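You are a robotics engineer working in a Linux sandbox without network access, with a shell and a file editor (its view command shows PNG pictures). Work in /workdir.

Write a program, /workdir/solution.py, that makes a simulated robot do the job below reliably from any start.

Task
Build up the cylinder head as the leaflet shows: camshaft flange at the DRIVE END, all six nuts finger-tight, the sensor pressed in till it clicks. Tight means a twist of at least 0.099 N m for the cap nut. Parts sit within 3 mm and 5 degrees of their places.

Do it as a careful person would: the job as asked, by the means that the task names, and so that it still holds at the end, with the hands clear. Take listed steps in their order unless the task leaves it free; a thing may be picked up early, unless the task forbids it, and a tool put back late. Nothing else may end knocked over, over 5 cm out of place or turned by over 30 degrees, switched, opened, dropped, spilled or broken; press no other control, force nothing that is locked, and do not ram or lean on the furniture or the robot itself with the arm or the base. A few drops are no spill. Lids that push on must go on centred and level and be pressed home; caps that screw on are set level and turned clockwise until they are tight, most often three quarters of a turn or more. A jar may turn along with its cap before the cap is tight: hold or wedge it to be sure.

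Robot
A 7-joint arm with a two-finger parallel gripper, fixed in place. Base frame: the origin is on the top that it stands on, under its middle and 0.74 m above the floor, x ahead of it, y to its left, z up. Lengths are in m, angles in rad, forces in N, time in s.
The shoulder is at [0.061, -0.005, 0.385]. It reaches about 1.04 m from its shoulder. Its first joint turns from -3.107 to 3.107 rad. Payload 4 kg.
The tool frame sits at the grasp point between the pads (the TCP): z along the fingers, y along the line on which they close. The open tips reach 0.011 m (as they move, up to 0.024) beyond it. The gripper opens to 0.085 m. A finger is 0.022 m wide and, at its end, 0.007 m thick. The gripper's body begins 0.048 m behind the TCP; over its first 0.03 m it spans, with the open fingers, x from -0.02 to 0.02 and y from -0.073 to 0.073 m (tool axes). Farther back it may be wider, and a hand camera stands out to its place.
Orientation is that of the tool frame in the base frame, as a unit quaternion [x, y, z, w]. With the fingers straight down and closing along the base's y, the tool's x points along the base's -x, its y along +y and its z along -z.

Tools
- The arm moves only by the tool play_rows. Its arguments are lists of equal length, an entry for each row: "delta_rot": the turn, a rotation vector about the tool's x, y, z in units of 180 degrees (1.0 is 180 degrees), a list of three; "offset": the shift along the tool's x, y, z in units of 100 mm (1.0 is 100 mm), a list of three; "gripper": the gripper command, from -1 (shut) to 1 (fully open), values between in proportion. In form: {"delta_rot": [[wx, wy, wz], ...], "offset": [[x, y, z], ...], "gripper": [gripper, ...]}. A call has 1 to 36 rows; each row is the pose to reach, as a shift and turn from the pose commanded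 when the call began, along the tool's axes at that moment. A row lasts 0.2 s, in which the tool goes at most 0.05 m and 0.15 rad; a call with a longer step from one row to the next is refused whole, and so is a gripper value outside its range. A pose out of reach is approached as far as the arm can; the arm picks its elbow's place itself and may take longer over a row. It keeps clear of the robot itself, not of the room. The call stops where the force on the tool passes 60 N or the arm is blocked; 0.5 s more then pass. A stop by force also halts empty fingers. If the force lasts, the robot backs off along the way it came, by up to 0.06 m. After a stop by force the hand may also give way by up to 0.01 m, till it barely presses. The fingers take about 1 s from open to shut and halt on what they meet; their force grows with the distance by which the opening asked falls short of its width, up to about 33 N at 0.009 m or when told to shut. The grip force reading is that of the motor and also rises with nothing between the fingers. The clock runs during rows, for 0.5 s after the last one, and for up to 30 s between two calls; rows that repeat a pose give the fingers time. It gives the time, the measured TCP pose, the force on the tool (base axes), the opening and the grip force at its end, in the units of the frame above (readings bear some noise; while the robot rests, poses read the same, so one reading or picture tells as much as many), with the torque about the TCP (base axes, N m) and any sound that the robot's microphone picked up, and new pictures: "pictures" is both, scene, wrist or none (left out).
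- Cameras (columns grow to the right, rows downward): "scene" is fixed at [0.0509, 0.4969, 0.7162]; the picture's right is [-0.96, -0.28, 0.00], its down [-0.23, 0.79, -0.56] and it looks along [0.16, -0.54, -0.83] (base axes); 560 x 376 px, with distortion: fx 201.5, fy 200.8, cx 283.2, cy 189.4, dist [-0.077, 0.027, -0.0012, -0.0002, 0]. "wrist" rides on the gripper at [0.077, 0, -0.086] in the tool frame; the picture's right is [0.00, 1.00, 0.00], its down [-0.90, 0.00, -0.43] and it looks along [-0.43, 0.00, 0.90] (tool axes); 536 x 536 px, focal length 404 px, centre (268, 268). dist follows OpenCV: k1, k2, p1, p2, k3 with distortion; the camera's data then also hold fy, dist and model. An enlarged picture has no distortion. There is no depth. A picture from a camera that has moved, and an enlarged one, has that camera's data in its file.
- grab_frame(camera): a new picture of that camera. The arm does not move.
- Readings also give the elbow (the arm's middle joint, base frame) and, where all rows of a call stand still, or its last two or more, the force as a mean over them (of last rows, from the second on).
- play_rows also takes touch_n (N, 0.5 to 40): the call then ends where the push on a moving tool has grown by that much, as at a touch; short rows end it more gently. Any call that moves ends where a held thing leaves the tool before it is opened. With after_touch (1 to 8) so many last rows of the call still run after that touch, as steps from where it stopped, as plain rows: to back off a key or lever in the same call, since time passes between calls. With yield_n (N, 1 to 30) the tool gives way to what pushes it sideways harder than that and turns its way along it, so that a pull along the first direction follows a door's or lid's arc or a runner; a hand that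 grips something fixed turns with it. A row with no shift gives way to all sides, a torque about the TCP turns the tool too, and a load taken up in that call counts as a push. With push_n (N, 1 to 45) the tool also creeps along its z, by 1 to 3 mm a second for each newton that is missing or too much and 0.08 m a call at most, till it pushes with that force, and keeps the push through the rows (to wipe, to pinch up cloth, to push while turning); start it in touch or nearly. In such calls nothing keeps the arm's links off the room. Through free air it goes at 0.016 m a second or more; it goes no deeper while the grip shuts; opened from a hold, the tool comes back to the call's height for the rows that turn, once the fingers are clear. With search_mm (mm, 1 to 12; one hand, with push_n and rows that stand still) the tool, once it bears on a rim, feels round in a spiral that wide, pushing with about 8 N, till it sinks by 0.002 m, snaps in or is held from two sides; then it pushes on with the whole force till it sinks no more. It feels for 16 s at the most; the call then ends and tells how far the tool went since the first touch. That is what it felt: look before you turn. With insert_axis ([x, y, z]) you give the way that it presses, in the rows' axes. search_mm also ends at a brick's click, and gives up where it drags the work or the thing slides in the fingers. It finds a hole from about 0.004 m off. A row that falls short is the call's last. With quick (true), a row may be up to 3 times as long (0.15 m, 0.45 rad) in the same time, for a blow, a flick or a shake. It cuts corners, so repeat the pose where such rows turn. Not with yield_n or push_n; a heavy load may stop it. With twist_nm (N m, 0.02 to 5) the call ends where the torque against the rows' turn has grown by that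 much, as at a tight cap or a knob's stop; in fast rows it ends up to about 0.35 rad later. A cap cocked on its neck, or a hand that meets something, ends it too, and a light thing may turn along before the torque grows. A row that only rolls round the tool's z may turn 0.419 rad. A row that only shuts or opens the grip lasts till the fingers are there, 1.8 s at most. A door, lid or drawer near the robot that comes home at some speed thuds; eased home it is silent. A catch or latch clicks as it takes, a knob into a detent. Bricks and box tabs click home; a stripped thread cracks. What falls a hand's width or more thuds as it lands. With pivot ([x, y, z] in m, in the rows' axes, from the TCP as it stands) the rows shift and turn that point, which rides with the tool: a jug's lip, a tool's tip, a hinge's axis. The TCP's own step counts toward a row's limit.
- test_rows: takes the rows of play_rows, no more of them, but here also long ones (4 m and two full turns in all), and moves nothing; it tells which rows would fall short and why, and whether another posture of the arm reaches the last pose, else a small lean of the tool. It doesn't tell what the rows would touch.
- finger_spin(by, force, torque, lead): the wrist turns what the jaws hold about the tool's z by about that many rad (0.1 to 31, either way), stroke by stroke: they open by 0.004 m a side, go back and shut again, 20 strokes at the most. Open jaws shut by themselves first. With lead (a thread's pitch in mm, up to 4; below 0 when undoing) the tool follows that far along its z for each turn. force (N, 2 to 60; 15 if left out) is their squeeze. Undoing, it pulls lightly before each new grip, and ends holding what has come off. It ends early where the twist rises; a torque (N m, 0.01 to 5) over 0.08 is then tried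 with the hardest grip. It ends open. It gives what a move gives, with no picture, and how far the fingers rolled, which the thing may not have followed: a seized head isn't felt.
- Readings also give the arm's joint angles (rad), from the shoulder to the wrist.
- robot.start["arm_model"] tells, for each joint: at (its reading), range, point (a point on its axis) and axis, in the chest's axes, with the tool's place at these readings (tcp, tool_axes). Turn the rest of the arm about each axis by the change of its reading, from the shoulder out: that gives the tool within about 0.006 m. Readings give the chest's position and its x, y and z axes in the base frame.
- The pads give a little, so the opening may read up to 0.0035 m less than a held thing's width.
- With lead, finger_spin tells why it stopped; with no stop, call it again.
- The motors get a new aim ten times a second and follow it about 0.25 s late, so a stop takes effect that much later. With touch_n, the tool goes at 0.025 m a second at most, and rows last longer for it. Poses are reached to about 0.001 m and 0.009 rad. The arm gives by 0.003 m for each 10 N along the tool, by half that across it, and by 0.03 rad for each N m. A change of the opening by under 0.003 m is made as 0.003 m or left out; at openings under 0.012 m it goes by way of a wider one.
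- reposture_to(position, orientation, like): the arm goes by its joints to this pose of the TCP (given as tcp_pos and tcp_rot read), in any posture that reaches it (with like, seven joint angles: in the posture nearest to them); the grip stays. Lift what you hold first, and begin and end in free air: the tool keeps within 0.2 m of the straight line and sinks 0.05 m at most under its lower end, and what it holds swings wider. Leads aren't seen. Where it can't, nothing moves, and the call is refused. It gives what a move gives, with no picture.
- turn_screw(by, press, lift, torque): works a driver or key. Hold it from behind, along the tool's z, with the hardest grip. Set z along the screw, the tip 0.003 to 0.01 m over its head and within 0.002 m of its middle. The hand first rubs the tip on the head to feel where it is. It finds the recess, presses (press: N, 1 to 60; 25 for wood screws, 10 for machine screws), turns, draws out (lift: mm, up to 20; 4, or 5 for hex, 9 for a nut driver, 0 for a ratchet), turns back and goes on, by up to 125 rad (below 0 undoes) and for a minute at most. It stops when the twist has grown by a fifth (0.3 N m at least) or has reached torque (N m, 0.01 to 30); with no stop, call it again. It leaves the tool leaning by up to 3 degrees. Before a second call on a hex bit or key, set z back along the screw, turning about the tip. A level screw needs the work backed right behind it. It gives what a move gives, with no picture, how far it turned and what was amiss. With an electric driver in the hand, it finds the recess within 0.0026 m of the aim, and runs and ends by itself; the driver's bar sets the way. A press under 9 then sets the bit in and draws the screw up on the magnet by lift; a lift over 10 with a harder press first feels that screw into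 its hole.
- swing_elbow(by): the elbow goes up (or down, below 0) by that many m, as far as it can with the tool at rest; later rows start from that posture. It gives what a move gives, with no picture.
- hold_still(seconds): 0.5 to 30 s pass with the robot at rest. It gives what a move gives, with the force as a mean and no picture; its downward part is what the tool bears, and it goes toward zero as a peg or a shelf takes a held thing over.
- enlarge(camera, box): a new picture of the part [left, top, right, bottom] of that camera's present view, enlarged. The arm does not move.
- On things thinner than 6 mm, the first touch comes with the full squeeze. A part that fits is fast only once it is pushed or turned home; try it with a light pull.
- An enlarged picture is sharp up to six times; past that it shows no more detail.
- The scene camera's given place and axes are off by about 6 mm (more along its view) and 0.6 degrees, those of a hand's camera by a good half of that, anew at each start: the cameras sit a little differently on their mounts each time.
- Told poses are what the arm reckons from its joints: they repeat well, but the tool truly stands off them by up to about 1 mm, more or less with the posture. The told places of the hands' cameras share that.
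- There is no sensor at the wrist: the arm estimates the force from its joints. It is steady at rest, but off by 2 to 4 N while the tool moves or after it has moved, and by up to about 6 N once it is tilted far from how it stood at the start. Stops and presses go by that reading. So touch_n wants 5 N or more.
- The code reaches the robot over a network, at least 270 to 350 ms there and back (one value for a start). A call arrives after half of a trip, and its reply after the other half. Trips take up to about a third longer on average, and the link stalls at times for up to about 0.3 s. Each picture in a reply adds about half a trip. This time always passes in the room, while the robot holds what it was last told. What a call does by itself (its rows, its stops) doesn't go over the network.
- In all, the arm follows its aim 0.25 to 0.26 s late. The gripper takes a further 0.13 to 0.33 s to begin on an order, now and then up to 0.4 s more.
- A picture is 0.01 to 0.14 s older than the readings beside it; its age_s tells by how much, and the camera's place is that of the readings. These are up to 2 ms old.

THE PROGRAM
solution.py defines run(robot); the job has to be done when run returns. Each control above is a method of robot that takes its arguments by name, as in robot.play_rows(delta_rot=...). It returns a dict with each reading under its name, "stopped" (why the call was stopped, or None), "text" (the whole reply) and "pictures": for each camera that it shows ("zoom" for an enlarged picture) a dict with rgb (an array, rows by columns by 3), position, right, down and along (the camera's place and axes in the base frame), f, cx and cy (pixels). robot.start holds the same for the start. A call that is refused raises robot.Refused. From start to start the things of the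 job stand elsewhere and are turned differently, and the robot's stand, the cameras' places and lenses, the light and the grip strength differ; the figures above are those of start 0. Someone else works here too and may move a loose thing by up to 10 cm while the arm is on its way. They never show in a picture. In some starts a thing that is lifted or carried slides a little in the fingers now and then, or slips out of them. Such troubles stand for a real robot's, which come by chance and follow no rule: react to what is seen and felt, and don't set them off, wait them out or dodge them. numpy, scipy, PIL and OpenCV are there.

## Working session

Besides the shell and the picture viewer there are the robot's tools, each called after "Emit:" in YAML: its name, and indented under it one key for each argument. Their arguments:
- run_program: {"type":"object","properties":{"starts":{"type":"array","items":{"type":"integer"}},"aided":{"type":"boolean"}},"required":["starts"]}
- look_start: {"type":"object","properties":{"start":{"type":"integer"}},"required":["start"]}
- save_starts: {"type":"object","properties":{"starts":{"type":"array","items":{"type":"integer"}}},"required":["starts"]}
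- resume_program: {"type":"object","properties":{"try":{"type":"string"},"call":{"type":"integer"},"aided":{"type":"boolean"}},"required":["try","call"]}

Start 0 reads:
clock: 0.0
tcp_pos: [0.5088, -0.1212, 0.3407]
tcp_rot: [0.0, 1.0, 0.0, 0.0]
wrist_force: [0.0, 0.0, 0.0]
wrist_torque: [0.0, 0.0, 0.0]
width: 0.0851
grip_force: 0.1
joint angles: [0.237, 0.496, 0.78, 1.55, -0.36, 1.244, -2.543]
elbow: [0.2599, 0.0408, 0.7528]
chest position: [0.0001, -0.0, 0.3847]
chest axes: [[1.0, 0.0004, 0.0], [-0.0004, 1.0, 0.0], [0.0, 0.0, 1.0]]
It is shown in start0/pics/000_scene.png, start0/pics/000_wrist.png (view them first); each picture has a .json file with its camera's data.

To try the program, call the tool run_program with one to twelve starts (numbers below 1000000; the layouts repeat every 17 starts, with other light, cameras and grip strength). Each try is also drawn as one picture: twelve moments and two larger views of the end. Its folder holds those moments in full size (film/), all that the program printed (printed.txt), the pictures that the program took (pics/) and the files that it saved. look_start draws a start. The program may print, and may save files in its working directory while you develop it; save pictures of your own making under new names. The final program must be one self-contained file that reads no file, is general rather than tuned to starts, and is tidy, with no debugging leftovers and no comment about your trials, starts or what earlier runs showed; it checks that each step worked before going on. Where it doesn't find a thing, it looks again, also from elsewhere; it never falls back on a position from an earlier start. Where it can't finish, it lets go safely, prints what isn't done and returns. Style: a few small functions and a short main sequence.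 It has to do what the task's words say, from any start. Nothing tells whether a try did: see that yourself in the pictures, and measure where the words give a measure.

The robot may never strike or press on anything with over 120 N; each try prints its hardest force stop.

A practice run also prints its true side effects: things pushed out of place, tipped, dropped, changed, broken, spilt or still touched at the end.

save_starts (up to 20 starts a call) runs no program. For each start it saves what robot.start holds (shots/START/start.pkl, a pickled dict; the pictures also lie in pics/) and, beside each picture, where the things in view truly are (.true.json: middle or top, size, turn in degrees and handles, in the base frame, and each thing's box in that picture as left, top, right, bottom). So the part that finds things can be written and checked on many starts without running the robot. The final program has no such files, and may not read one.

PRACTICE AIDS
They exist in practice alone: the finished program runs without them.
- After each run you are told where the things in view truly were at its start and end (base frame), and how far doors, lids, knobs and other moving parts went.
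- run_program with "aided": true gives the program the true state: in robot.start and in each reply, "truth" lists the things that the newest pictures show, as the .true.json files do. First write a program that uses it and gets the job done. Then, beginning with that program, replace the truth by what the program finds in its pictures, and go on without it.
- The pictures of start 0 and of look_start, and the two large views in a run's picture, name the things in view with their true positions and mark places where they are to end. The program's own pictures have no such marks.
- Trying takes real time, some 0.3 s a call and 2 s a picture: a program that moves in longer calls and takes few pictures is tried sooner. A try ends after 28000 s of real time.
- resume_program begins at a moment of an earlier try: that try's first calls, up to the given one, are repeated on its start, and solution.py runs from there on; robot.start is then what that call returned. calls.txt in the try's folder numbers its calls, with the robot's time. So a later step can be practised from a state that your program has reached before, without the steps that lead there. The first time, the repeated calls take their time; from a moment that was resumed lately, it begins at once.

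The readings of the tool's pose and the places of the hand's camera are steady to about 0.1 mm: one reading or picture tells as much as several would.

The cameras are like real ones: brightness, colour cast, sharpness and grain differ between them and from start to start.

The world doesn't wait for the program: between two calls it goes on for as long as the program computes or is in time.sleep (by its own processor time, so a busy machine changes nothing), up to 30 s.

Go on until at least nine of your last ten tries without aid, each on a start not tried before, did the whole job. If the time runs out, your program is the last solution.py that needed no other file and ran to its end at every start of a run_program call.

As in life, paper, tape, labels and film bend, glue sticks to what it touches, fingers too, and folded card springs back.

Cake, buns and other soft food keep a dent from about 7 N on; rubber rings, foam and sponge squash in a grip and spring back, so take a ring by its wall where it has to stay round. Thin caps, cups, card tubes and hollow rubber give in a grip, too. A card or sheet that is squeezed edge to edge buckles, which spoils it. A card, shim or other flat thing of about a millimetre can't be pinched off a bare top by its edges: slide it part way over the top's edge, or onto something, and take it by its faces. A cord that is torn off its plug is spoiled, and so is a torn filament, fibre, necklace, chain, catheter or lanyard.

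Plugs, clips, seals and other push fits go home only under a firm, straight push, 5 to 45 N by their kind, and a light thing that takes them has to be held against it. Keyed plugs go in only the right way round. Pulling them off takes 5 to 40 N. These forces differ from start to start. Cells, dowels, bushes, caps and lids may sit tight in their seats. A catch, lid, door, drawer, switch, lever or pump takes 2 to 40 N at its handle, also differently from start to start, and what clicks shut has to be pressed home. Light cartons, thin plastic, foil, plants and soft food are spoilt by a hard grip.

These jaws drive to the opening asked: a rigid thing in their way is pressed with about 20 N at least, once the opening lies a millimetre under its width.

```bash
cd /workdir; ls -laR . | head -50; cat start0/pics/*.json; nproc; free -g; python3 -c "import cv2, scipy, numpy; print(cv2.__version__, scipy.__version__, numpy.__version__)"
```

```text
.:
total 16
drwxr-xr-x  4 agent agent 4096 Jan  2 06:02 .
drwxr-xr-x 22 root  root  4096 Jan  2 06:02 ..
drwxr-xr-x  2 agent agent 4096 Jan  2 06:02 pics
drwxr-xr-x  3 agent agent 4096 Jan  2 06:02 start0

./pics:
total 8
drwxr-xr-x 2 agent agent 4096 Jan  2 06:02 .
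drwxr-xr-x 4 agent agent 4096 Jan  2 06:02 ..

./start0:
total 12
drwxr-xr-x 3 agent agent 4096 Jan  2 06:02 .
drwxr-xr-x 4 agent agent 4096 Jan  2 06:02 ..
drwxr-xr-x 2 agent agent 4096 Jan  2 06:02 pics

./start0/pics:
total 784
drwxr-xr-x 2 agent agent   4096 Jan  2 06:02 .
drwxr-xr-x 3 agent agent   4096 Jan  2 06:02 ..
-rw-r--r-- 1 agent agent    273 Jan  1  1970 000_scene.json
-rw-r--r-- 1 agent agent 386485 Jan  1  1970 000_scene.png
-rw-r--r-- 1 agent agent    196 Jan  1  1970 000_wrist.json
-rw-r--r-- 1 agent agent 394867 Jan  1  1970 000_wrist.png
{"position": [0.0509, 0.4969, 0.7162], "right": [-0.96, -0.28, 0.0], "down": [-0.2318, 0.7946, -0.5611], "along": [0.1571, -0.5386, -0.8278], "f": 201.5, "cx": 283.2, "cy": 189.4, "fy": 200.8, "dist": [-0.077, 0.027, -0.0012, -0.0002, 0], "model": "radial", "age_s": 0.047}{"position": [0.4332, -0.1213, 0.4268], "right": [-0.0012, 1.0, 0.0013], "down": [0.9032, 0.0006, 0.4293], "along": [0.4293, 0.0017, -0.9032], "f": 404.2, "cx": 268.0, "cy": 268.0, "age_s": 0.048}2
               total        used        free      shared  buff/cache   available
Mem:               3           0           3           0           0           3
Swap:              0           0           0
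4.12.0 1.16.1 2.3.5
```

View /workdir/start0/pics/000_scene.png

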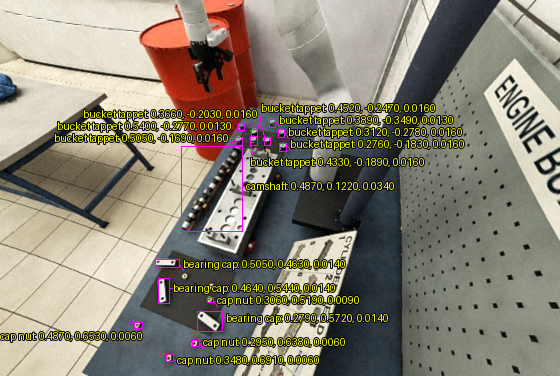

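View /workdir/start0/pics/000_wrist.png

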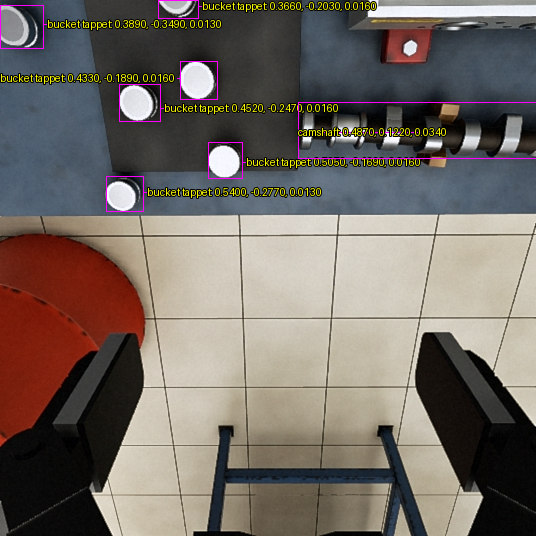

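Emit:
save_starts:
  starts: [0,1,2,3,4,5,6,7,8,9,10,11,12,13,14,15,16]

```text
shots/0: start.pkl, pics/000_scene.true.json, pics/000_wrist.true.json
shots/1: start.pkl, pics/000_scene.true.json, pics/000_wrist.true.json
shots/2: start.pkl, pics/000_scene.true.json, pics/000_wrist.true.json
shots/3: start.pkl, pics/000_scene.true.json, pics/000_wrist.true.json
shots/4: start.pkl, pics/000_scene.true.json, pics/000_wrist.true.json
shots/5: start.pkl, pics/000_scene.true.json, pics/000_wrist.true.json
shots/6: start.pkl, pics/000_scene.true.json, pics/000_wrist.true.json
shots/7: start.pkl, pics/000_scene.true.json, pics/000_wrist.true.json
shots/8: start.pkl, pics/000_scene.true.json, pics/000_wrist.true.json
shots/9: start.pkl, pics/000_scene.true.json, pics/000_wrist.true.json
shots/10: start.pkl, pics/000_scene.true.json, pics/000_wrist.true.json
shots/11: start.pkl, pics/000_scene.true.json, pics/000_wrist.true.json
shots/12: start.pkl, pics/000_scene.true.json, pics/000_wrist.true.json
shots/13: start.pkl, pics/000_scene.true.json, pics/000_wrist.true.json
shots/14: start.pkl, pics/000_scene.true.json, pics/000_wrist.true.json
shots/15: start.pkl, pics/000_scene.true.json, pics/000_wrist.true.json
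shots/16: start.pkl, pics/000_scene.true.json, pics/000_wrist.true.json
```

Emit:
look_start:
  start: 1

```text
clock: 0.0
tcp_pos: [0.4577, 0.2804, 0.4107]
tcp_rot: [0.0, 1.0, 0.0, 0.0]
wrist_force: [0.0, 0.0, 0.0]
wrist_torque: [0.0, 0.0, 0.0]
width: 0.0852
grip_force: 0.1
joint angles: [0.459, 0.445, -0.248, 1.283, 0.106, 1.424, 2.442]
elbow: [0.224, 0.0748, 0.765]
chest position: [0.0001, -0.0, 0.3847]
chest axes: [[1.0, 0.0004, 0.0], [-0.0004, 1.0, 0.0], [0.0, 0.0, 1.0]]
pictures: runs/002_start1/pics/000_scene.png, runs/002_start1/pics/000_wrist.png
```

```bash
cd /workdir; ls -R shots/0; cat shots/0/pics/*.true.json; python3 -c "
import pickle
d=pickle.load(open('shots/0/start.pkl','rb'))
for k,v in d.items():
    if k=='pictures':
        for c,p in v.items(): print(c,{a:(b.shape if a=='rgb' else b) for a,b in p.items()})
    else: print(k,v)
"
```

```text
shots/0:
pics
start.pkl

shots/0/pics:
000_scene.json
000_scene.png
000_scene.true.json
000_wrist.json
000_wrist.png
000_wrist.true.json
{"time_s": 0.0, "things": [{"name": "bucket tappet", "centre": [0.505, -0.169, 0.016], "size": [0.031, 0.031, 0.026], "yaw": -159.0, "tilt": 0, "foot_top_z": [0.003, 0.029], "box": [235, 137, 242, 145]}, {"name": "bucket tappet", "centre": [0.389, -0.349, 0.013], "size": [0.031, 0.031, 0.026], "yaw": -80.0, "tilt": 0, "foot_top_z": [0.0, 0.026], "box": [269, 119, 275, 127]}, {"name": "bucket tappet", "centre": [0.433, -0.189, 0.016], "size": [0.031, 0.031, 0.026], "yaw": -93.0, "tilt": 0, "foot_top_z": [0.003, 0.029], "box": [250, 136, 257, 145]}, {"name": "bucket tappet", "centre": [0.312, -0.278, 0.016], "size": [0.031, 0.031, 0.026], "yaw": -126.0, "tilt": 0, "foot_top_z": [0.003, 0.029], "box": [278, 129, 284, 137]}, {"name": "bucket tappet", "centre": [0.276, -0.183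, 0.016], "size": [0.031, 0.031, 0.026], "yaw": 174.0, "tilt": 0, "foot_top_z": [0.003, 0.029], "box": [279, 143, 286, 151]}, {"name": "bucket tappet", "centre": [0.54, -0.277, 0.013], "size": [0.031, 0.031, 0.026], "yaw": 99.0, "tilt": 0, "foot_top_z": [0.0, 0.026], "box": [238, 123, 244, 130]}, {"name": "bucket tappet", "centre": [0.366, -0.203, 0.016], "size": [0.031, 0.031, 0.026], "yaw": 55.0, "tilt": 0, "foot_top_z": [0.003, 0.029], "box": [264, 137, 270, 145]}, {"name": "bucket tappet", "centre": [0.452, -0.247, 0.016], "size": [0.031, 0.031, 0.026], "yaw": 88.0, "tilt": 0, "foot_top_z": [0.003, 0.029], "box": [251, 129, 257, 136]}, {"name": "camshaft", "centre": [0.487, 0.122, 0.034], "size": [0.434, 0.049, 0.049], "yaw": 86.0, "tilt": 0, "foot_top_z": [0.01, 0.059], "box": [181, 146, 242, 231]}, {"name": "bearing cap", "centre": [0.505, 0.463, 0.014], "size": [0.02, 0.072, 0.022], "yaw": -74.0, "tilt": 0, "foot_top_z": [0.003, 0.025], "box": [155, 259, 179, 267]}, {"name": "bearing cap", "centre": [0.279, 0.572, 0.014], "size": [0.02, 0.072, 0.022], "yaw": -102.0, "tilt": 0, "foot_top_z": [0.003, 0.025], "box": [197, 311, 222, 331]}, {"name": "bearing cap", "centre": [0.464, 0.544, 0.014], "size": [0.02, 0.072, 0.022], "yaw": 39.0, "tilt": 0, "foot_top_z": [0.003, 0.025], "box": [158, 278, 169, 303]}, {"name": "cap nut", "centre": [0.306, 0.519, 0.009], "size": [0.013, 0.015, 0.012], "yaw": 104.0, "tilt": 0, "foot_top_z": [0.003, 0.015], "box": [207, 297, 213, 302]}, {"name": "cap nut", "centre": [0.295, 0.638, 0.006], "size": [0.013, 0.015, 0.012], "yaw": -93.0, "tilt": 0, "foot_top_z": [0.0, 0.012], "box": [192, 340, 199, 346]}, {"name": "cap nut", "centre": [0.487, 0.653, 0.006], "size": [0.013, 0.015, 0.012], "yaw": -98.0, "tilt": 0, "foot_top_z": [0.0, 0.012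], "box": [134, 322, 142, 328]}, {"name": "cap nut", "centre": [0.348, 0.691, 0.006], "size": [0.013, 0.015, 0.012], "yaw": -27.0, "tilt": 0, "foot_top_z": [0.0, 0.012], "box": [166, 354, 173, 361]}]}{"time_s": 0.0, "things": [{"name": "bucket tappet", "centre": [0.505, -0.169, 0.016], "size": [0.031, 0.031, 0.026], "yaw": -159.0, "tilt": 0, "foot_top_z": [0.003, 0.029], "box": [208, 142, 242, 178]}, {"name": "bucket tappet", "centre": [0.389, -0.349, 0.013], "size": [0.031, 0.031, 0.026], "yaw": -80.0, "tilt": 0, "foot_top_z": [0.0, 0.026], "box": [0, 5, 43, 48]}, {"name": "bucket tappet", "centre": [0.433, -0.189, 0.016], "size": [0.031, 0.031, 0.026], "yaw": -93.0, "tilt": 0, "foot_top_z": [0.003, 0.029], "box": [180, 61, 217, 99]}, {"name": "bucket tappet", "centre": [0.312, -0.278, 0.016], "size": [0.031, 0.031, 0.026], "yaw": -126.0, "tilt": 0, "foot_top_z": [0.003, 0.029]}, {"name": "bucket tappet", "centre": [0.276, -0.183, 0.016], "size": [0.031, 0.031, 0.026], "yaw": 174.0, "tilt": 0, "foot_top_z": [0.003, 0.029]}, {"name": "bucket tappet", "centre": [0.54, -0.277, 0.013], "size": [0.031, 0.031, 0.026], "yaw": 99.0, "tilt": 0, "foot_top_z": [0.0, 0.026], "box": [106, 176, 143, 211]}, {"name": "bucket tappet", "centre": [0.366, -0.203, 0.016], "size": [0.031, 0.031, 0.026], "yaw": 55.0, "tilt": 0, "foot_top_z": [0.003, 0.029], "box": [158, 0, 198, 18]}, {"name": "bucket tappet", "centre": [0.452, -0.247, 0.016], "size": [0.031, 0.031, 0.026], "yaw": 88.0, "tilt": 0, "foot_top_z": [0.003, 0.029], "box": [119, 84, 160, 121]}, {"name": "camshaft", "centre": [0.487, 0.122, 0.034], "size": [0.434, 0.049, 0.049], "yaw": 86.0, "tilt": 0, "foot_top_z": [0.01, 0.059], "box": [298, 102, 536, 158]}, {"name": "bearing cap", "centre": [0.505, 0.463, 0.014], "size": [0.02, 0.072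, 0.022], "yaw": -74.0, "tilt": 0, "foot_top_z": [0.003, 0.025]}, {"name": "bearing cap", "centre": [0.279, 0.572, 0.014], "size": [0.02, 0.072, 0.022], "yaw": -102.0, "tilt": 0, "foot_top_z": [0.003, 0.025]}, {"name": "bearing cap", "centre": [0.464, 0.544, 0.014], "size": [0.02, 0.072, 0.022], "yaw": 39.0, "tilt": 0, "foot_top_z": [0.003, 0.025]}, {"name": "cap nut", "centre": [0.306, 0.519, 0.009], "size": [0.013, 0.015, 0.012], "yaw": 104.0, "tilt": 0, "foot_top_z": [0.003, 0.015]}, {"name": "cap nut", "centre": [0.295, 0.638, 0.006], "size": [0.013, 0.015, 0.012], "yaw": -93.0, "tilt": 0, "foot_top_z": [0.0, 0.012]}, {"name": "cap nut", "centre": [0.487, 0.653, 0.006], "size": [0.013, 0.015, 0.012], "yaw": -98.0, "tilt": 0, "foot_top_z": [0.0, 0.012]}, {"name": "cap nut", "centre": [0.348, 0.691, 0.006], "size": [0.013, 0.015, 0.012], "yaw": -27.0, "tilt": 0, "foot_top_z": [0.0, 0.012]}]}stopped None
text clock: 0.0
tcp_pos: [0.5088, -0.1212, 0.3407]
tcp_rot: [0.0, 1.0, 0.0, 0.0]
wrist_force: [0.0, 0.0, 0.0]
wrist_torque: [0.0, 0.0, 0.0]
width: 0.0851
grip_force: 0.1
joint angles: [0.237, 0.496, 0.78, 1.55, -0.36, 1.244, -2.543]
elbow: [0.2599, 0.0408, 0.7528]
chest position: [0.0001, -0.0, 0.3847]
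chest axes: [[1.0, 0.0004, 0.0], [-0.0004, 1.0, 0.0], [0.0, 0.0, 1.0]]
clock 0.0
tcp_pos [0.5088, -0.1212, 0.3407]
tcp_rot [0.0, 1.0, 0.0, 0.0]
wrist_force [0.0, 0.0, 0.0]
wrist_torque [0.0, 0.0, 0.0]
width 0.0851
grip_force 0.1
joint angles [0.237, 0.496, 0.78, 1.55, -0.36, 1.244, -2.543]
elbow [0.2599, 0.0408, 0.7528]
chest position [0.0001, -0.0, 0.3847]
chest axes [[1.0, 0.0004, 0.0], [-0.0004, 1.0, 0.0], [0.0, 0.0, 1.0]]
scene {'position': array([0.0509, 0.4969, 0.7162]), 'right': array([-0.96, -0.28,  0.  ]), 'down': array([-0.2318,  0.7946, -0.5611]), 'along': array([ 0.1571, -0.5386, -0.8278]), 'f': 201.5, 'cx': 283.2, 'cy': 189.4, 'fy': 200.8, 'dist': array([-0.077 ,  0.027 , -0.0012, -0.0002,  0.    ]), 'model': 'radial', 'age_s': 0.047, 'rgb': (376, 560, 3)}
wrist {'position': array([ 0.4332, -0.1213,  0.4268]), 'right': array([-0.0012,  1.    ,  0.0013]), 'down': array([9.032e-01, 6.000e-04, 4.293e-01]), 'along': array([ 0.4293,  0.0017, -0.9032]), 'f': 404.2, 'cx': 268.0, 'cy': 268.0, 'age_s': 0.048, 'rgb': (536, 536, 3)}
arm_model {'at': [0.23736, 0.4948, 0.77981, 1.55055, -0.36041, 1.24512, -2.54277], 'range': [[-3.05433, 3.05433], [-2.19911, 2.19911], [-3.05433, 3.05433], [0.03491, 2.53073], [-3.05433, 3.05433], [-2.04204, 2.04204], [-3.05433, 3.05433]], 'point': [[0.06, 0.0, -0.1283], [0.0613, -0.0052, 0.0], [0.1599, 0.0121, 0.1852], [0.2597, 0.0409, 0.3682], [0.4257, -0.065, 0.2994], [0.5087, -0.1214, 0.2655], [0.5088, -0.1213, 0.0981]], 'axis': [[0.0, 0.0, 1.0], [-0.2352, 0.972, 0.0], [-0.4616, -0.1117, -0.88], [0.4342, 0.8366, -0.3339], [-0.7828, 0.5339, 0.3198], [0.5635, 0.8261, 0.0002], [-0.0003, 0.0, 1.0]], 'slides': [False, False, False, False, False, False, False], 'tcp': [0.5089, -0.1213, -0.044], 'tool_axes': [[-1.0, -0.0002, -0.0003], [-0.0002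, 1.0, 0.0], [0.0003, 0.0, -1.0]]}
```

View /workdir/runs/002_start1/pics/000_scene.png

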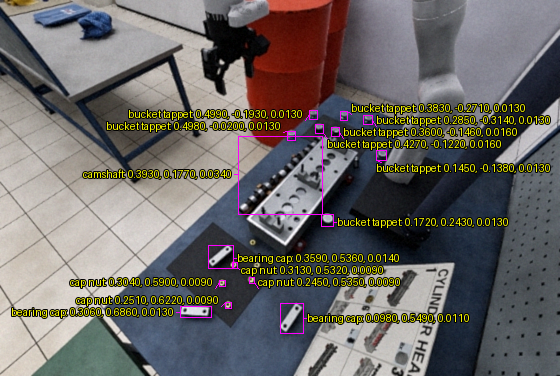

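View /workdir/runs/002_start1/pics/000_wrist.png

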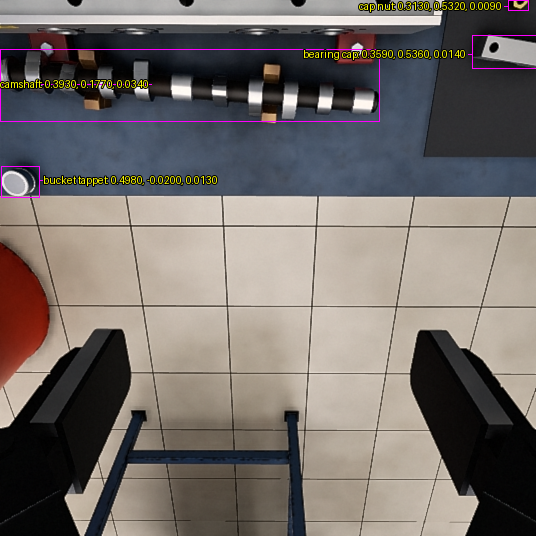

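```bash
cd /workdir; mkdir -p dev; cat > dev/sheet.py <<'E'
import pickle,json,numpy as np,cv2
from collections import Counter
ims=[]
for s in range(17):
    d=pickle.load(open(f'shots/{s}/start.pkl','rb'))
    im=d['pictures']['scene']['rgb'].copy()
    cv2.putText(im,str(s),(5,25),0,0.9,(255,255,0),2)
    ims.append(im)
    t=json.load(open(f'shots/{s}/pics/000_scene.true.json'))['things']
    print(s,d['tcp_pos'],d['pictures']['scene']['position'],dict(Counter(x['name'] for x in t)))
    for x in t:
        if x['name'] not in('bucket tappet','bearing cap','cap nut'): print('    ',x)
ims.append(ims[0]*0)
for k in range(2):
    rows=[np.hstack(ims[k*9+i*3:k*9+i*3+3]) for i in range(3)]
    cv2.imwrite(f'dev/sheet{k}.png',np.vstack(rows)[...,::-1])
E
python3 dev/sheet.py
```

```text
0 [0.5088, -0.1212, 0.3407] [0.0509 0.4969 0.7162] {'bucket tappet': 8, 'camshaft': 1, 'bearing cap': 3, 'cap nut': 4}
     {'name': 'camshaft', 'centre': [0.487, 0.122, 0.034], 'size': [0.434, 0.049, 0.049], 'yaw': 86.0, 'tilt': 0, 'foot_top_z': [0.01, 0.059], 'box': [181, 146, 242, 231]}
1 [0.4577, 0.2804, 0.4107] [0.0521 0.6473 0.7163] {'bucket tappet': 8, 'camshaft': 1, 'bearing cap': 3, 'cap nut': 4}
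     {'name': 'camshaft', 'centre': [0.393, 0.177, 0.034], 'size': [0.434, 0.049, 0.049], 'yaw': 86.0, 'tilt': 0, 'foot_top_z': [0.01, 0.059], 'box': [238, 136, 322, 214]}
2 [0.1887, 0.4576, 0.3831] [0.0518 0.6474 0.5561] {'bucket tappet': 6, 'camshaft': 1, 'bearing cap': 3, 'cap nut': 6}
     {'name': 'camshaft', 'centre': [0.409, 0.182, 0.034], 'size': [0.434, 0.049, 0.049], 'yaw': 89.0, 'tilt': 0, 'foot_top_z': [0.01, 0.059], 'box': [232, 106, 308, 176]}
3 [0.5169, -0.1671, 0.3632] [0.0518 0.4975 0.7155] {'bucket tappet': 8, 'camshaft': 1, 'bearing cap': 3, 'cap nut': 1, 'camshaft sensor': 1}
     {'name': 'camshaft', 'centre': [0.519, 0.188, 0.034], 'size': [0.434, 0.049, 0.049], 'yaw': 91.0, 'tilt': 0, 'foot_top_z': [0.01, 0.059], 'box': [199, 135, 271, 208]}
     {'name': 'camshaft sensor', 'centre': [0.303, -0.207, 0.014], 'size': [0.023, 0.023, 0.046], 'yaw': 115.0, 'tilt': 95, 'foot_top_z': [0.001, 0.028], 'box': [325, 135, 330, 145]}
4 [0.4464, 0.0779, 0.403] [ 0.3997 -0.6466  0.7162] {'bucket tappet': 8, 'camshaft': 1, 'bearing cap': 3, 'cap nut': 4}
     {'name': 'camshaft', 'centre': [0.43, -0.245, 0.034], 'size': [0.434, 0.049, 0.049], 'yaw': 57.0, 'tilt': 0, 'foot_top_z': [0.01, 0.059], 'box': [252, 176, 330, 262]}
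5 [0.3998, 0.1573, 0.3418] [0.2187 0.6472 0.716 ] {'bucket tappet': 8, 'camshaft': 1, 'bearing cap': 3, 'cap nut': 1, 'camshaft sensor': 1, 'camshaft rest': 1, 'sensor stand': 1}
     {'name': 'camshaft', 'centre': [0.502, 0.21, 0.021], 'size': [0.434, 0.049, 0.049], 'yaw': 92.0, 'tilt': 37, 'foot_top_z': [-0.014, 0.055], 'box': [145, 173, 178, 283]}
     {'name': 'camshaft sensor', 'centre': [0.389, 0.087, 0.011], 'size': [0.023, 0.023, 0.046], 'yaw': -38.0, 'tilt': 95, 'foot_top_z': [-0.004, 0.026], 'box': [180, 180, 191, 191]}
     {'name': 'camshaft rest', 'centre': [0.44, 0.211, 0.019], 'size': [0.4, 0.056, 0.038], 'yaw': 90.0, 'tilt': 0, 'foot_top_z': [0.0, 0.038], 'box': [163, 176, 194, 272]}
     {'name': 'sensor stand', 'centre': [0.292, -0.077, 0.012], 'size': [0.038, 0.036, 0.018], 'yaw': 90.0, 'tilt': 0, 'foot_top_z': [0.003, 0.021]}
6 [0.459, 0.0259, 0.3879] [0.3971 0.4991 0.716 ] {'bucket tappet': 8, 'camshaft': 1, 'bearing cap': 3, 'camshaft sensor': 1, 'sensor stand': 1, 'camshaft rest': 1}
     {'name': 'camshaft', 'centre': [0.476, 0.246, 0.034], 'size': [0.434, 0.049, 0.049], 'yaw': 98.0, 'tilt': 0, 'foot_top_z': [0.01, 0.059], 'box': [120, 285, 263, 323]}
     {'name': 'camshaft sensor', 'centre': [0.147, -0.017, 0.011], 'size': [0.023, 0.023, 0.046], 'yaw': -14.0, 'tilt': 95, 'foot_top_z': [-0.004, 0.026], 'box': [168, 193, 181, 199]}
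     {'name': 'sensor stand', 'centre': [0.342, -0.027, 0.012], 'size': [0.038, 0.036, 0.018], 'yaw': 90.0, 'tilt': 0, 'foot_top_z': [0.003, 0.021], 'box': [138, 234, 149, 246]}
     {'name': 'camshaft rest', 'centre': [0.475, 0.256, 0.019], 'size': [0.4, 0.056, 0.038], 'yaw': 98.0, 'tilt': 0, 'foot_top_z': [0.0, 0.038], 'box': [159, 290, 232, 322]}
7 [0.4482, 0.2954, 0.3642] [0.2237 0.5003 0.7139] {'bucket tappet': 8, 'camshaft': 1, 'bearing cap': 3, 'cap nut': 2, 'camshaft sensor': 1, 'camshaft rest': 1}
     {'name': 'camshaft', 'centre': [0.506, 0.24, 0.034], 'size': [0.434, 0.049, 0.049], 'yaw': 86.0, 'tilt': 0, 'foot_top_z': [0.01, 0.059], 'box': [303, 207, 442, 239]}
     {'name': 'camshaft sensor', 'centre': [0.32, -0.082, 0.014], 'size': [0.023, 0.023, 0.046], 'yaw': -3.0, 'tilt': 95, 'foot_top_z': [0.001, 0.028], 'box': [475, 282, 488, 300]}
     {'name': 'camshaft rest', 'centre': [0.507, 0.25, 0.019], 'size': [0.4, 0.056, 0.038], 'yaw': 86.0, 'tilt': 0, 'foot_top_z': [0.0, 0.038], 'box': [304, 207, 425, 238]}
8 [0.4386, -0.145, 0.4032] [0.2234 0.4994 0.7158] {'bucket tappet': 8, 'camshaft': 1, 'bearing cap': 3, 'cap nut': 2, 'camshaft sensor': 1, 'sensor stand': 1}
     {'name': 'camshaft', 'centre': [0.506, 0.246, 0.034], 'size': [0.434, 0.049, 0.049], 'yaw': 93.0, 'tilt': 0, 'foot_top_z': [0.01, 0.059], 'box': [277, 208, 389, 244]}
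     {'name': 'camshaft sensor', 'centre': [0.237, 0.031, 0.011], 'size': [0.023, 0.023, 0.046], 'yaw': -132.0, 'tilt': 95, 'foot_top_z': [-0.004, 0.026], 'box': [418, 280, 429, 296]}
     {'name': 'sensor stand', 'centre': [0.342, -0.027, 0.012], 'size': [0.038, 0.036, 0.018], 'yaw': 90.0, 'tilt': 0, 'foot_top_z': [0.003, 0.021], 'box': [416, 248, 427, 259]}
9 [0.4788, 0.2577, 0.365] [0.0509 0.6478 0.7157] {'bucket tappet': 8, 'camshaft': 1, 'bearing cap': 3, 'camshaft rest': 1}
     {'name': 'camshaft', 'centre': [0.495, 0.27, 0.034], 'size': [0.434, 0.049, 0.049], 'yaw': 93.0, 'tilt': 0, 'foot_top_z': [0.01, 0.059], 'box': [188, 106, 243, 192]}
     {'name': 'camshaft rest', 'centre': [0.495, 0.281, 0.019], 'size': [0.4, 0.056, 0.038], 'yaw': 93.0, 'tilt': 0, 'foot_top_z': [0.0, 0.038], 'box': [193, 119, 239, 194]}
10 [0.4266, 0.2031, 0.3535] [0.2226 0.4988 0.716 ] {'bucket tappet': 8, 'camshaft': 1, 'bearing cap': 3, 'cap nut': 4}
     {'name': 'camshaft', 'centre': [0.507, 0.277, 0.034], 'size': [0.434, 0.049, 0.049], 'yaw': 91.0, 'tilt': 0, 'foot_top_z': [0.01, 0.059], 'box': [243, 170, 370, 233]}
11 [0.5307, -0.1165, 0.3622] [ 0.3982 -0.6467  0.5561] {'bucket tappet': 8, 'camshaft': 1, 'bearing cap': 3, 'cap nut': 4}
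     {'name': 'camshaft', 'centre': [0.453, -0.24, 0.034], 'size': [0.434, 0.049, 0.049], 'yaw': 45.0, 'tilt': 0, 'foot_top_z': [0.01, 0.059], 'box': [295, 198, 431, 246]}
12 [0.4569, 0.1288, 0.337] [ 0.3992 -0.4974  0.5558] {'bucket tappet': 8, 'camshaft': 1, 'bearing cap': 3, 'cap nut': 4}
     {'name': 'camshaft', 'centre': [0.513, -0.149, 0.034], 'size': [0.434, 0.049, 0.049], 'yaw': 38.0, 'tilt': 0, 'foot_top_z': [0.01, 0.059], 'box': [282, 160, 413, 215]}
13 [0.4609, -0.2878, 0.411] [0.3998 0.496  0.7163] {'bucket tappet': 8, 'camshaft': 1, 'bearing cap': 3, 'cap nut': 4}
     {'name': 'camshaft', 'centre': [0.576, -0.117, 0.034], 'size': [0.434, 0.049, 0.049], 'yaw': 45.0, 'tilt': 0, 'foot_top_z': [0.01, 0.059], 'box': [170, 164, 270, 240]}
14 [0.5019, 0.0262, 0.327] [ 0.3989 -0.4965  0.7166] {'bucket tappet': 8, 'camshaft': 1, 'bearing cap': 3, 'cap nut': 4}
     {'name': 'camshaft', 'centre': [0.524, -0.169, 0.034], 'size': [0.434, 0.049, 0.049], 'yaw': 45.0, 'tilt': 0, 'foot_top_z': [0.01, 0.059], 'box': [287, 230, 406, 303]}
15 [0.5344, -0.099, 0.342] [0.4023 0.4983 0.716 ] {'bucket tappet': 8, 'camshaft': 1, 'bearing cap': 3, 'cap nut': 3, 'sensor stand': 1}
     {'name': 'camshaft', 'centre': [0.466, 0.189, 0.034], 'size': [0.434, 0.049, 0.049], 'yaw': 92.0, 'tilt': 0, 'foot_top_z': [0.01, 0.059], 'box': [293, 191, 383, 274]}
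     {'name': 'sensor stand', 'centre': [0.342, -0.077, 0.012], 'size': [0.038, 0.036, 0.018], 'yaw': 90.0, 'tilt': 0, 'foot_top_z': [0.003, 0.021], 'box': [407, 210, 417, 218]}
16 [0.2253, 0.4062, 0.3979] [0.0528 0.4986 0.5561] {'bucket tappet': 8, 'camshaft': 1, 'bearing cap': 3, 'cap nut': 4}
     {'name': 'camshaft', 'centre': [0.506, 0.197, 0.034], 'size': [0.434, 0.049, 0.049], 'yaw': 85.0, 'tilt': 0, 'foot_top_z': [0.01, 0.059], 'box': [246, 124, 358, 163]}
```

View /workdir/dev/sheet0.png

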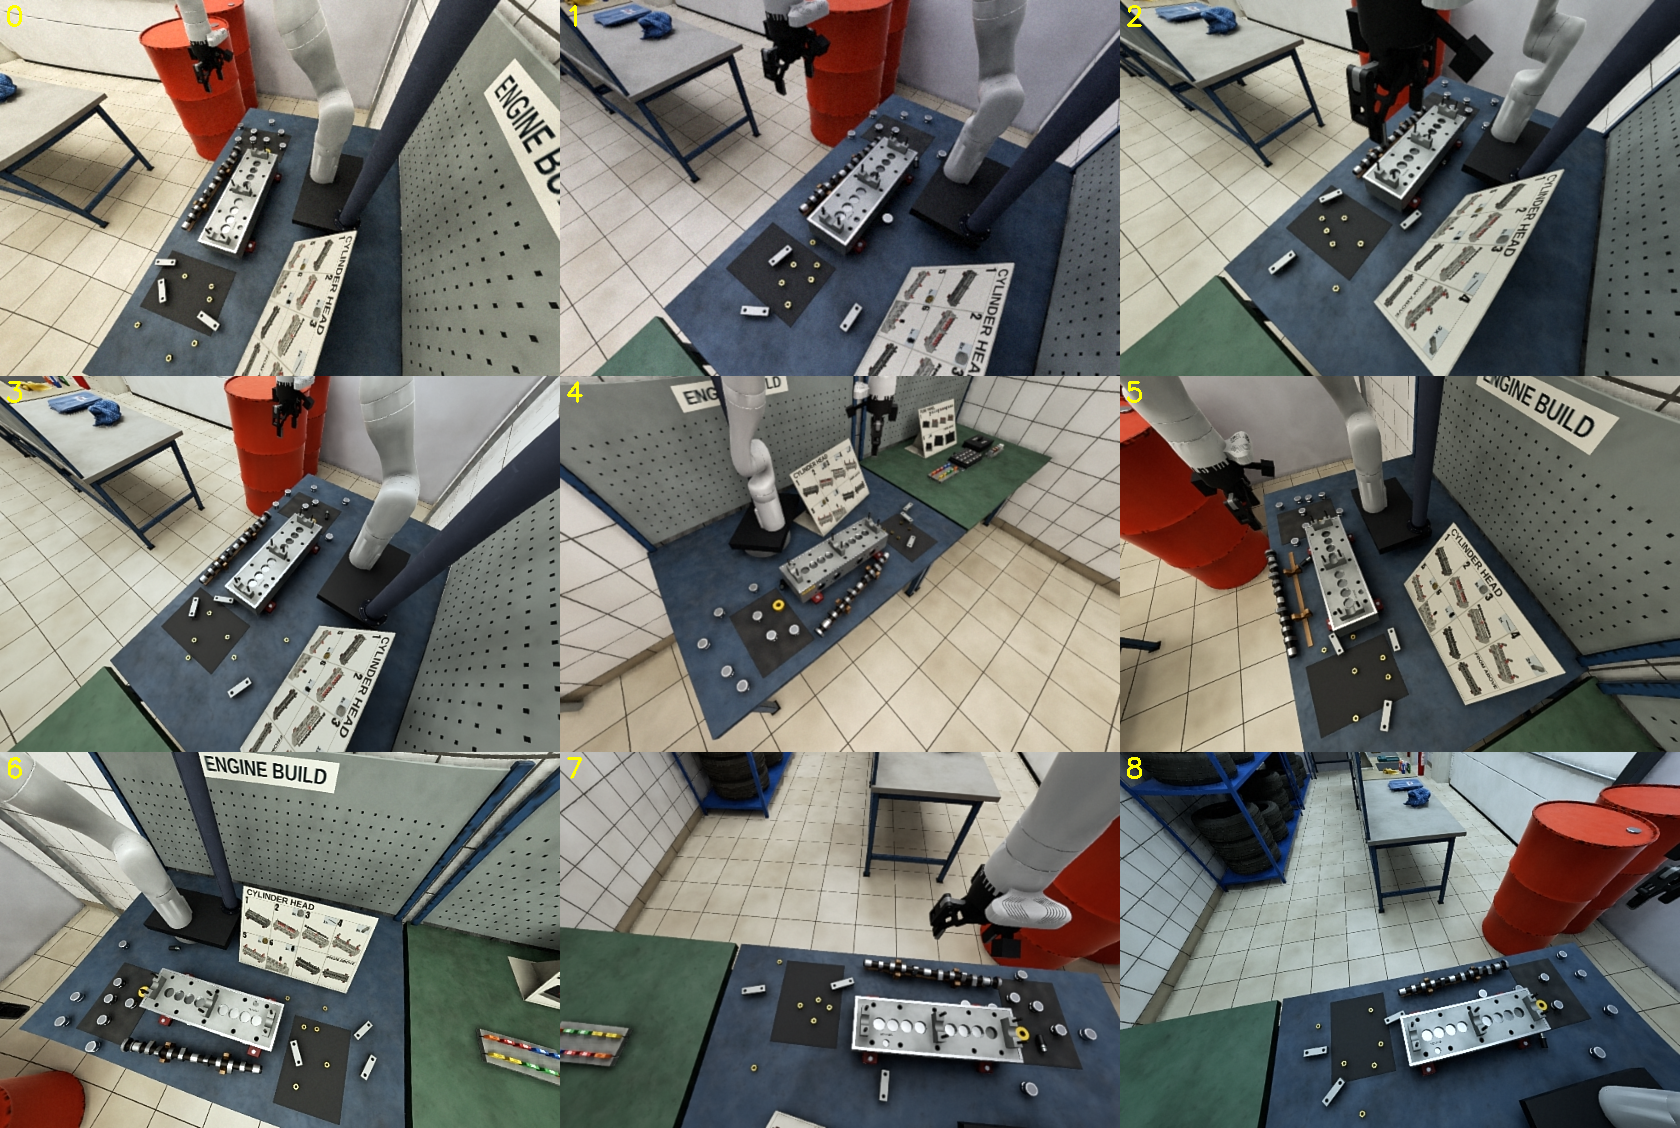

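View /workdir/dev/sheet1.png

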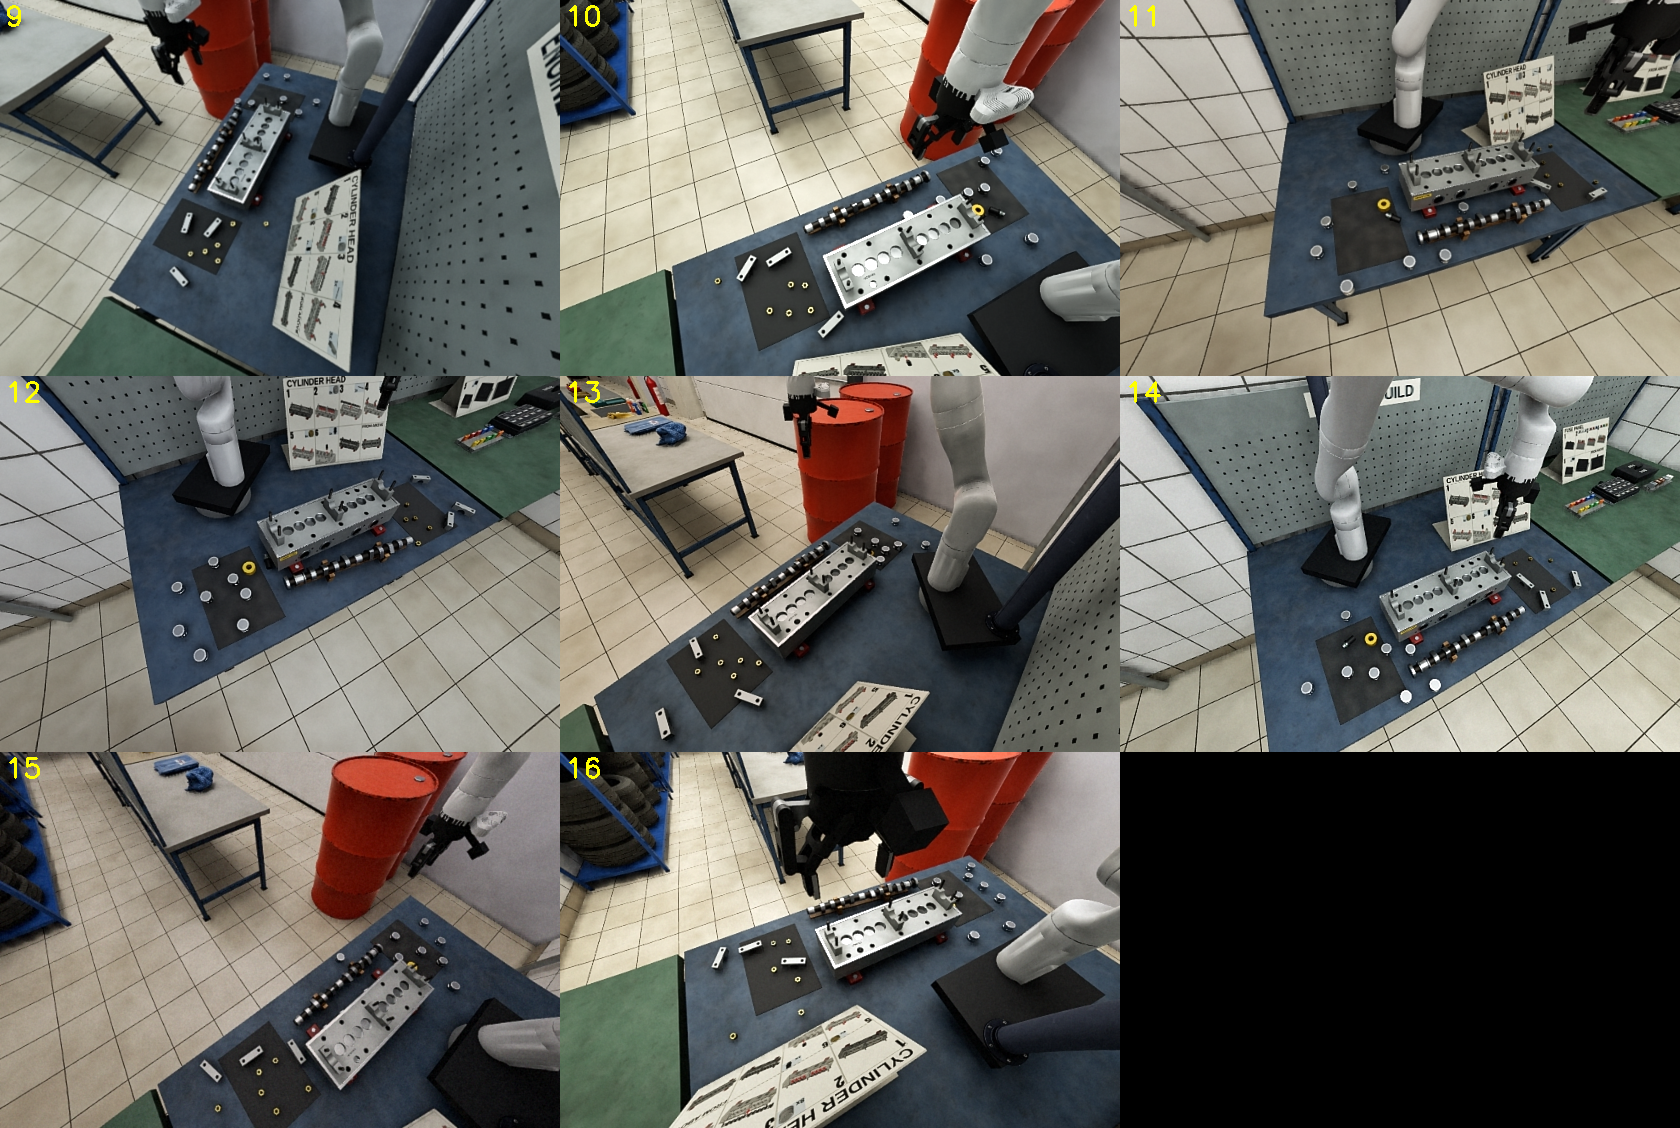

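```bash
cd /workdir; cat > solution.py <<'E'
import numpy as np, json
def run(robot):
    print(json.dumps(robot.start.get('truth'), default=str, indent=0)[:20000])
    r=robot.enlarge(camera='scene', box=[235,125,385,245])
    print(r['text']); print({k:v for k,v in r['pictures']['zoom'].items() if k!='rgb'}, r['pictures']['zoom']['rgb'].shape)
    robot.enlarge(camera='scene', box=[235,130,315,200])
    robot.enlarge(camera='scene', box=[300,140,385,210])
    robot.enlarge(camera='scene', box=[235,175,315,240])
    robot.enlarge(camera='scene', box=[285,180,370,245])
    robot.enlarge(camera='scene', box=[120,200,290,330])
    print(dir(robot))
E
```

```text
(no output)
```

Emit:
run_program:
  starts: [6]
  aided: true

```text
start 6: the program ran to its end; ended at 3 s after 6 calls; force stops 0; side effects: none; picture: runs/003_start6/film.png
truly, at the start (base frame, m): bucket tappet middle [0.512, -0.235, 0.013], turned -58.0 degrees; bucket tappet middle [0.392, -0.046, 0.016], turned -86.0 degrees; bucket tappet middle [0.468, -0.1, 0.016], turned 102.0 degrees; bucket tappet middle [0.34, -0.138, 0.016], turned 154.0 degrees; bucket tappet middle [0.197, -0.23, 0.013], turned -148.0 degrees; bucket tappet middle [0.402, -0.129, 0.016], turned 166.0 degrees; bucket tappet middle [0.545, -0.08, 0.013], turned 14.0 degrees; bucket tappet middle [0.43, -0.253, 0.013], turned -22.0 degrees; camshaft middle [0.476, 0.246, 0.034], turned 98.0 degrees; bearing cap middle [0.374, 0.547, 0.014], turned -60.0 degrees; bearing cap middle [0.355, 0.77, 0.011], turned -111.0 degrees; bearing cap middle [0.252, 0.744, 0.011], turned -127.0 degrees; camshaft sensor middle [0.147, -0.017, 0.011], turned -14.0 degrees; sensor stand middle [0.342, -0.027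, 0.012], turned 90.0 degrees; camshaft rest middle [0.475, 0.256, 0.019], turned 98.0 degrees
truly, at the end (base frame, m): bucket tappet middle [0.512, -0.235, 0.013], turned -58.0 degrees; bucket tappet middle [0.392, -0.046, 0.016], turned -86.0 degrees; bucket tappet middle [0.468, -0.1, 0.016], turned 102.0 degrees; bucket tappet middle [0.34, -0.138, 0.016], turned 154.0 degrees; bucket tappet middle [0.197, -0.23, 0.013], turned -148.0 degrees; bucket tappet middle [0.402, -0.129, 0.016], turned 166.0 degrees; bucket tappet middle [0.545, -0.08, 0.013], turned 14.0 degrees; bucket tappet middle [0.43, -0.253, 0.013], turned -22.0 degrees; camshaft middle [0.476, 0.246, 0.034], turned 98.0 degrees; bearing cap middle [0.374, 0.547, 0.014], turned -60.0 degrees; bearing cap middle [0.355, 0.77, 0.011], turned -111.0 degrees; bearing cap middle [0.252, 0.744, 0.011], turned -127.0 degrees; cap nut middle [0.214, 0.476, 0.006], turned -154.0 degrees; cap nut middle [0.462, 0.569, 0.009], turned 108.0 degrees; cap nut middle [0.292, 0.553, 0.009], turned 176.0 degrees; camshaft sensor middle [0.147, -0.017, 0.011], turned -14.0 degrees
54.0,
"tilt": 0,
"foot_top_z": [
0.003,
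0.029
]
},
{
"name": "bucket tappet",
"centre": [
0.197,
-0.23,
0.013
],
"size": [
0.031,
0.031,
0.026
],
"yaw": -148.0,
"tilt": 0,
"foot_top_z": [
0.0,
0.026
]
},
{
"name": "bucket tappet",
"centre": [
0.402,
-0.129,
0.016
],
"size": [
0.031,
0.031,
0.026
],
"yaw": 166.0,
"tilt": 0,
"foot_top_z": [
0.003,
0.029
]
},
{
"name": "bucket tappet",
"centre": [
0.545,
-0.08,
0.013
],
"size": [
0.031,
0.031,
0.026
],
"yaw": 14.0,
"tilt": 0,
"foot_top_z": [
0.0,
0.026
]
},
{
"name": "bucket tappet",
"centre": [
0.43,
-0.253,
0.013
],
"size": [
0.031,
0.031,
0.026
],
"yaw": -22.0,
"tilt": 0,
"foot_top_z": [
0.0,
0.026
]
},
{
"name": "camshaft",
"centre": [
0.476,
0.246,
0.034
],
"size": [
0.434,
0.049,
0.049
],
"yaw": 98.0,
"tilt": 0,
"foot_top_z": [
0.01,
0.059
]
},
{
"name": "bearing cap",
"centre": [
0.374,
0.547,
0.014
],
"size": [
0.02,
0.072,
0.022
],
"yaw": -60.0,
"tilt": 0,
"foot_top_z": [
0.003,
0.025
]
},
{
"name": "bearing cap",
"centre": [
0.355,
0.77,
0.011
],
"size": [
0.02,
0.072,
0.022
],
"yaw": -111.0,
"tilt": 0,
"foot_top_z": [
0.0,
0.022
]
},
{
"name": "bearing cap",
"centre": [
0.252,
0.744,
0.011
],
"size": [
0.02,
0.072,
0.022
],
"yaw": -127.0,
"tilt": 0,
"foot_top_z": [
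0.0,
0.022
]
},
{
"name": "camshaft sensor",
"centre": [
0.147,
-0.017,
0.011
],
"size": [
0.023,
0.023,
0.046
],
"yaw": -14.0,
"tilt": 95,
"foot_top_z": [
-0.004,
0.026
]
},
{
"name": "sensor stand",
"centre": [
0.342,
-0.027,
0.012
],
"size": [
0.038,
0.036,
0.018
],
"yaw": 90.0,
"tilt": 0,
"foot_top_z": [
0.003,
0.021
]
},
{
"name": "camshaft rest",
"centre": [
0.475,
0.256,
0.019
],
"size": [
0.4,
0.056,
0.038
],
"yaw": 98.0,
"tilt": 0,
"foot_top_z": [
0.0,
0.038
]
}
]
3.04 times; it has an f, cx and cy of its own
{'position': array([0.3971, 0.4991, 0.716 ]), 'right': array([-0.271 ,  0.9626,  0.    ]), 'down': array([ 0.8286,  0.2332, -0.5089]), 'along': array([-0.4899, -0.1379, -0.8608]), 'f': 612.6, 'cx': 195.3, 'cy': 201.1, 'age_s': 0.071} (375, 560, 3)
['Refused', '__class__', '__copy__', '__deepcopy__', '__delattr__', '__dict__', '__dir__', '__doc__', '__eq__', '__firstlineno__', '__format__', '__ge__', '__getattr__', '__getattribute__', '__getstate__', '__gt__', '__hash__', '__init__', '__init_subclass__', '__le__', '__lt__', '__module__', '__ne__', '__new__', '__reduce__', '__reduce_ex__', '__repr__', '__setattr__', '__sizeof__', '__static_attributes__', '__str__', '__subclasshook__', '__weakref__', '_answer', '_n', 'start']
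```

```bash
cd /workdir; ls -R runs/003_start6; cat runs/003_start6/calls.txt
```

```text
runs/003_start6:
calls.txt
film
film.png
pics
printed.txt
solution.py

runs/003_start6/film:
00_0s.png
01_0s.png
02_0s.png
03_0s.png
04_0s.png
05_0s.png
06_3s.png
07_3s.png
08_3s.png
09_3s.png
10_3s.png
11_3s.png

runs/003_start6/pics:
000_scene.json
000_scene.png
000_wrist.json
000_wrist.png
001_zoom.json
001_zoom.png
002_zoom.json
002_zoom.png
003_zoom.json
003_zoom.png
004_zoom.json
004_zoom.png
005_zoom.json
005_zoom.png
006_zoom.json
006_zoom.png
1 0.2 s enlarge
2 0.7 s enlarge
3 1.2 s enlarge
4 1.8 s enlarge
5 2.3 s enlarge
6 2.9 s enlarge
```

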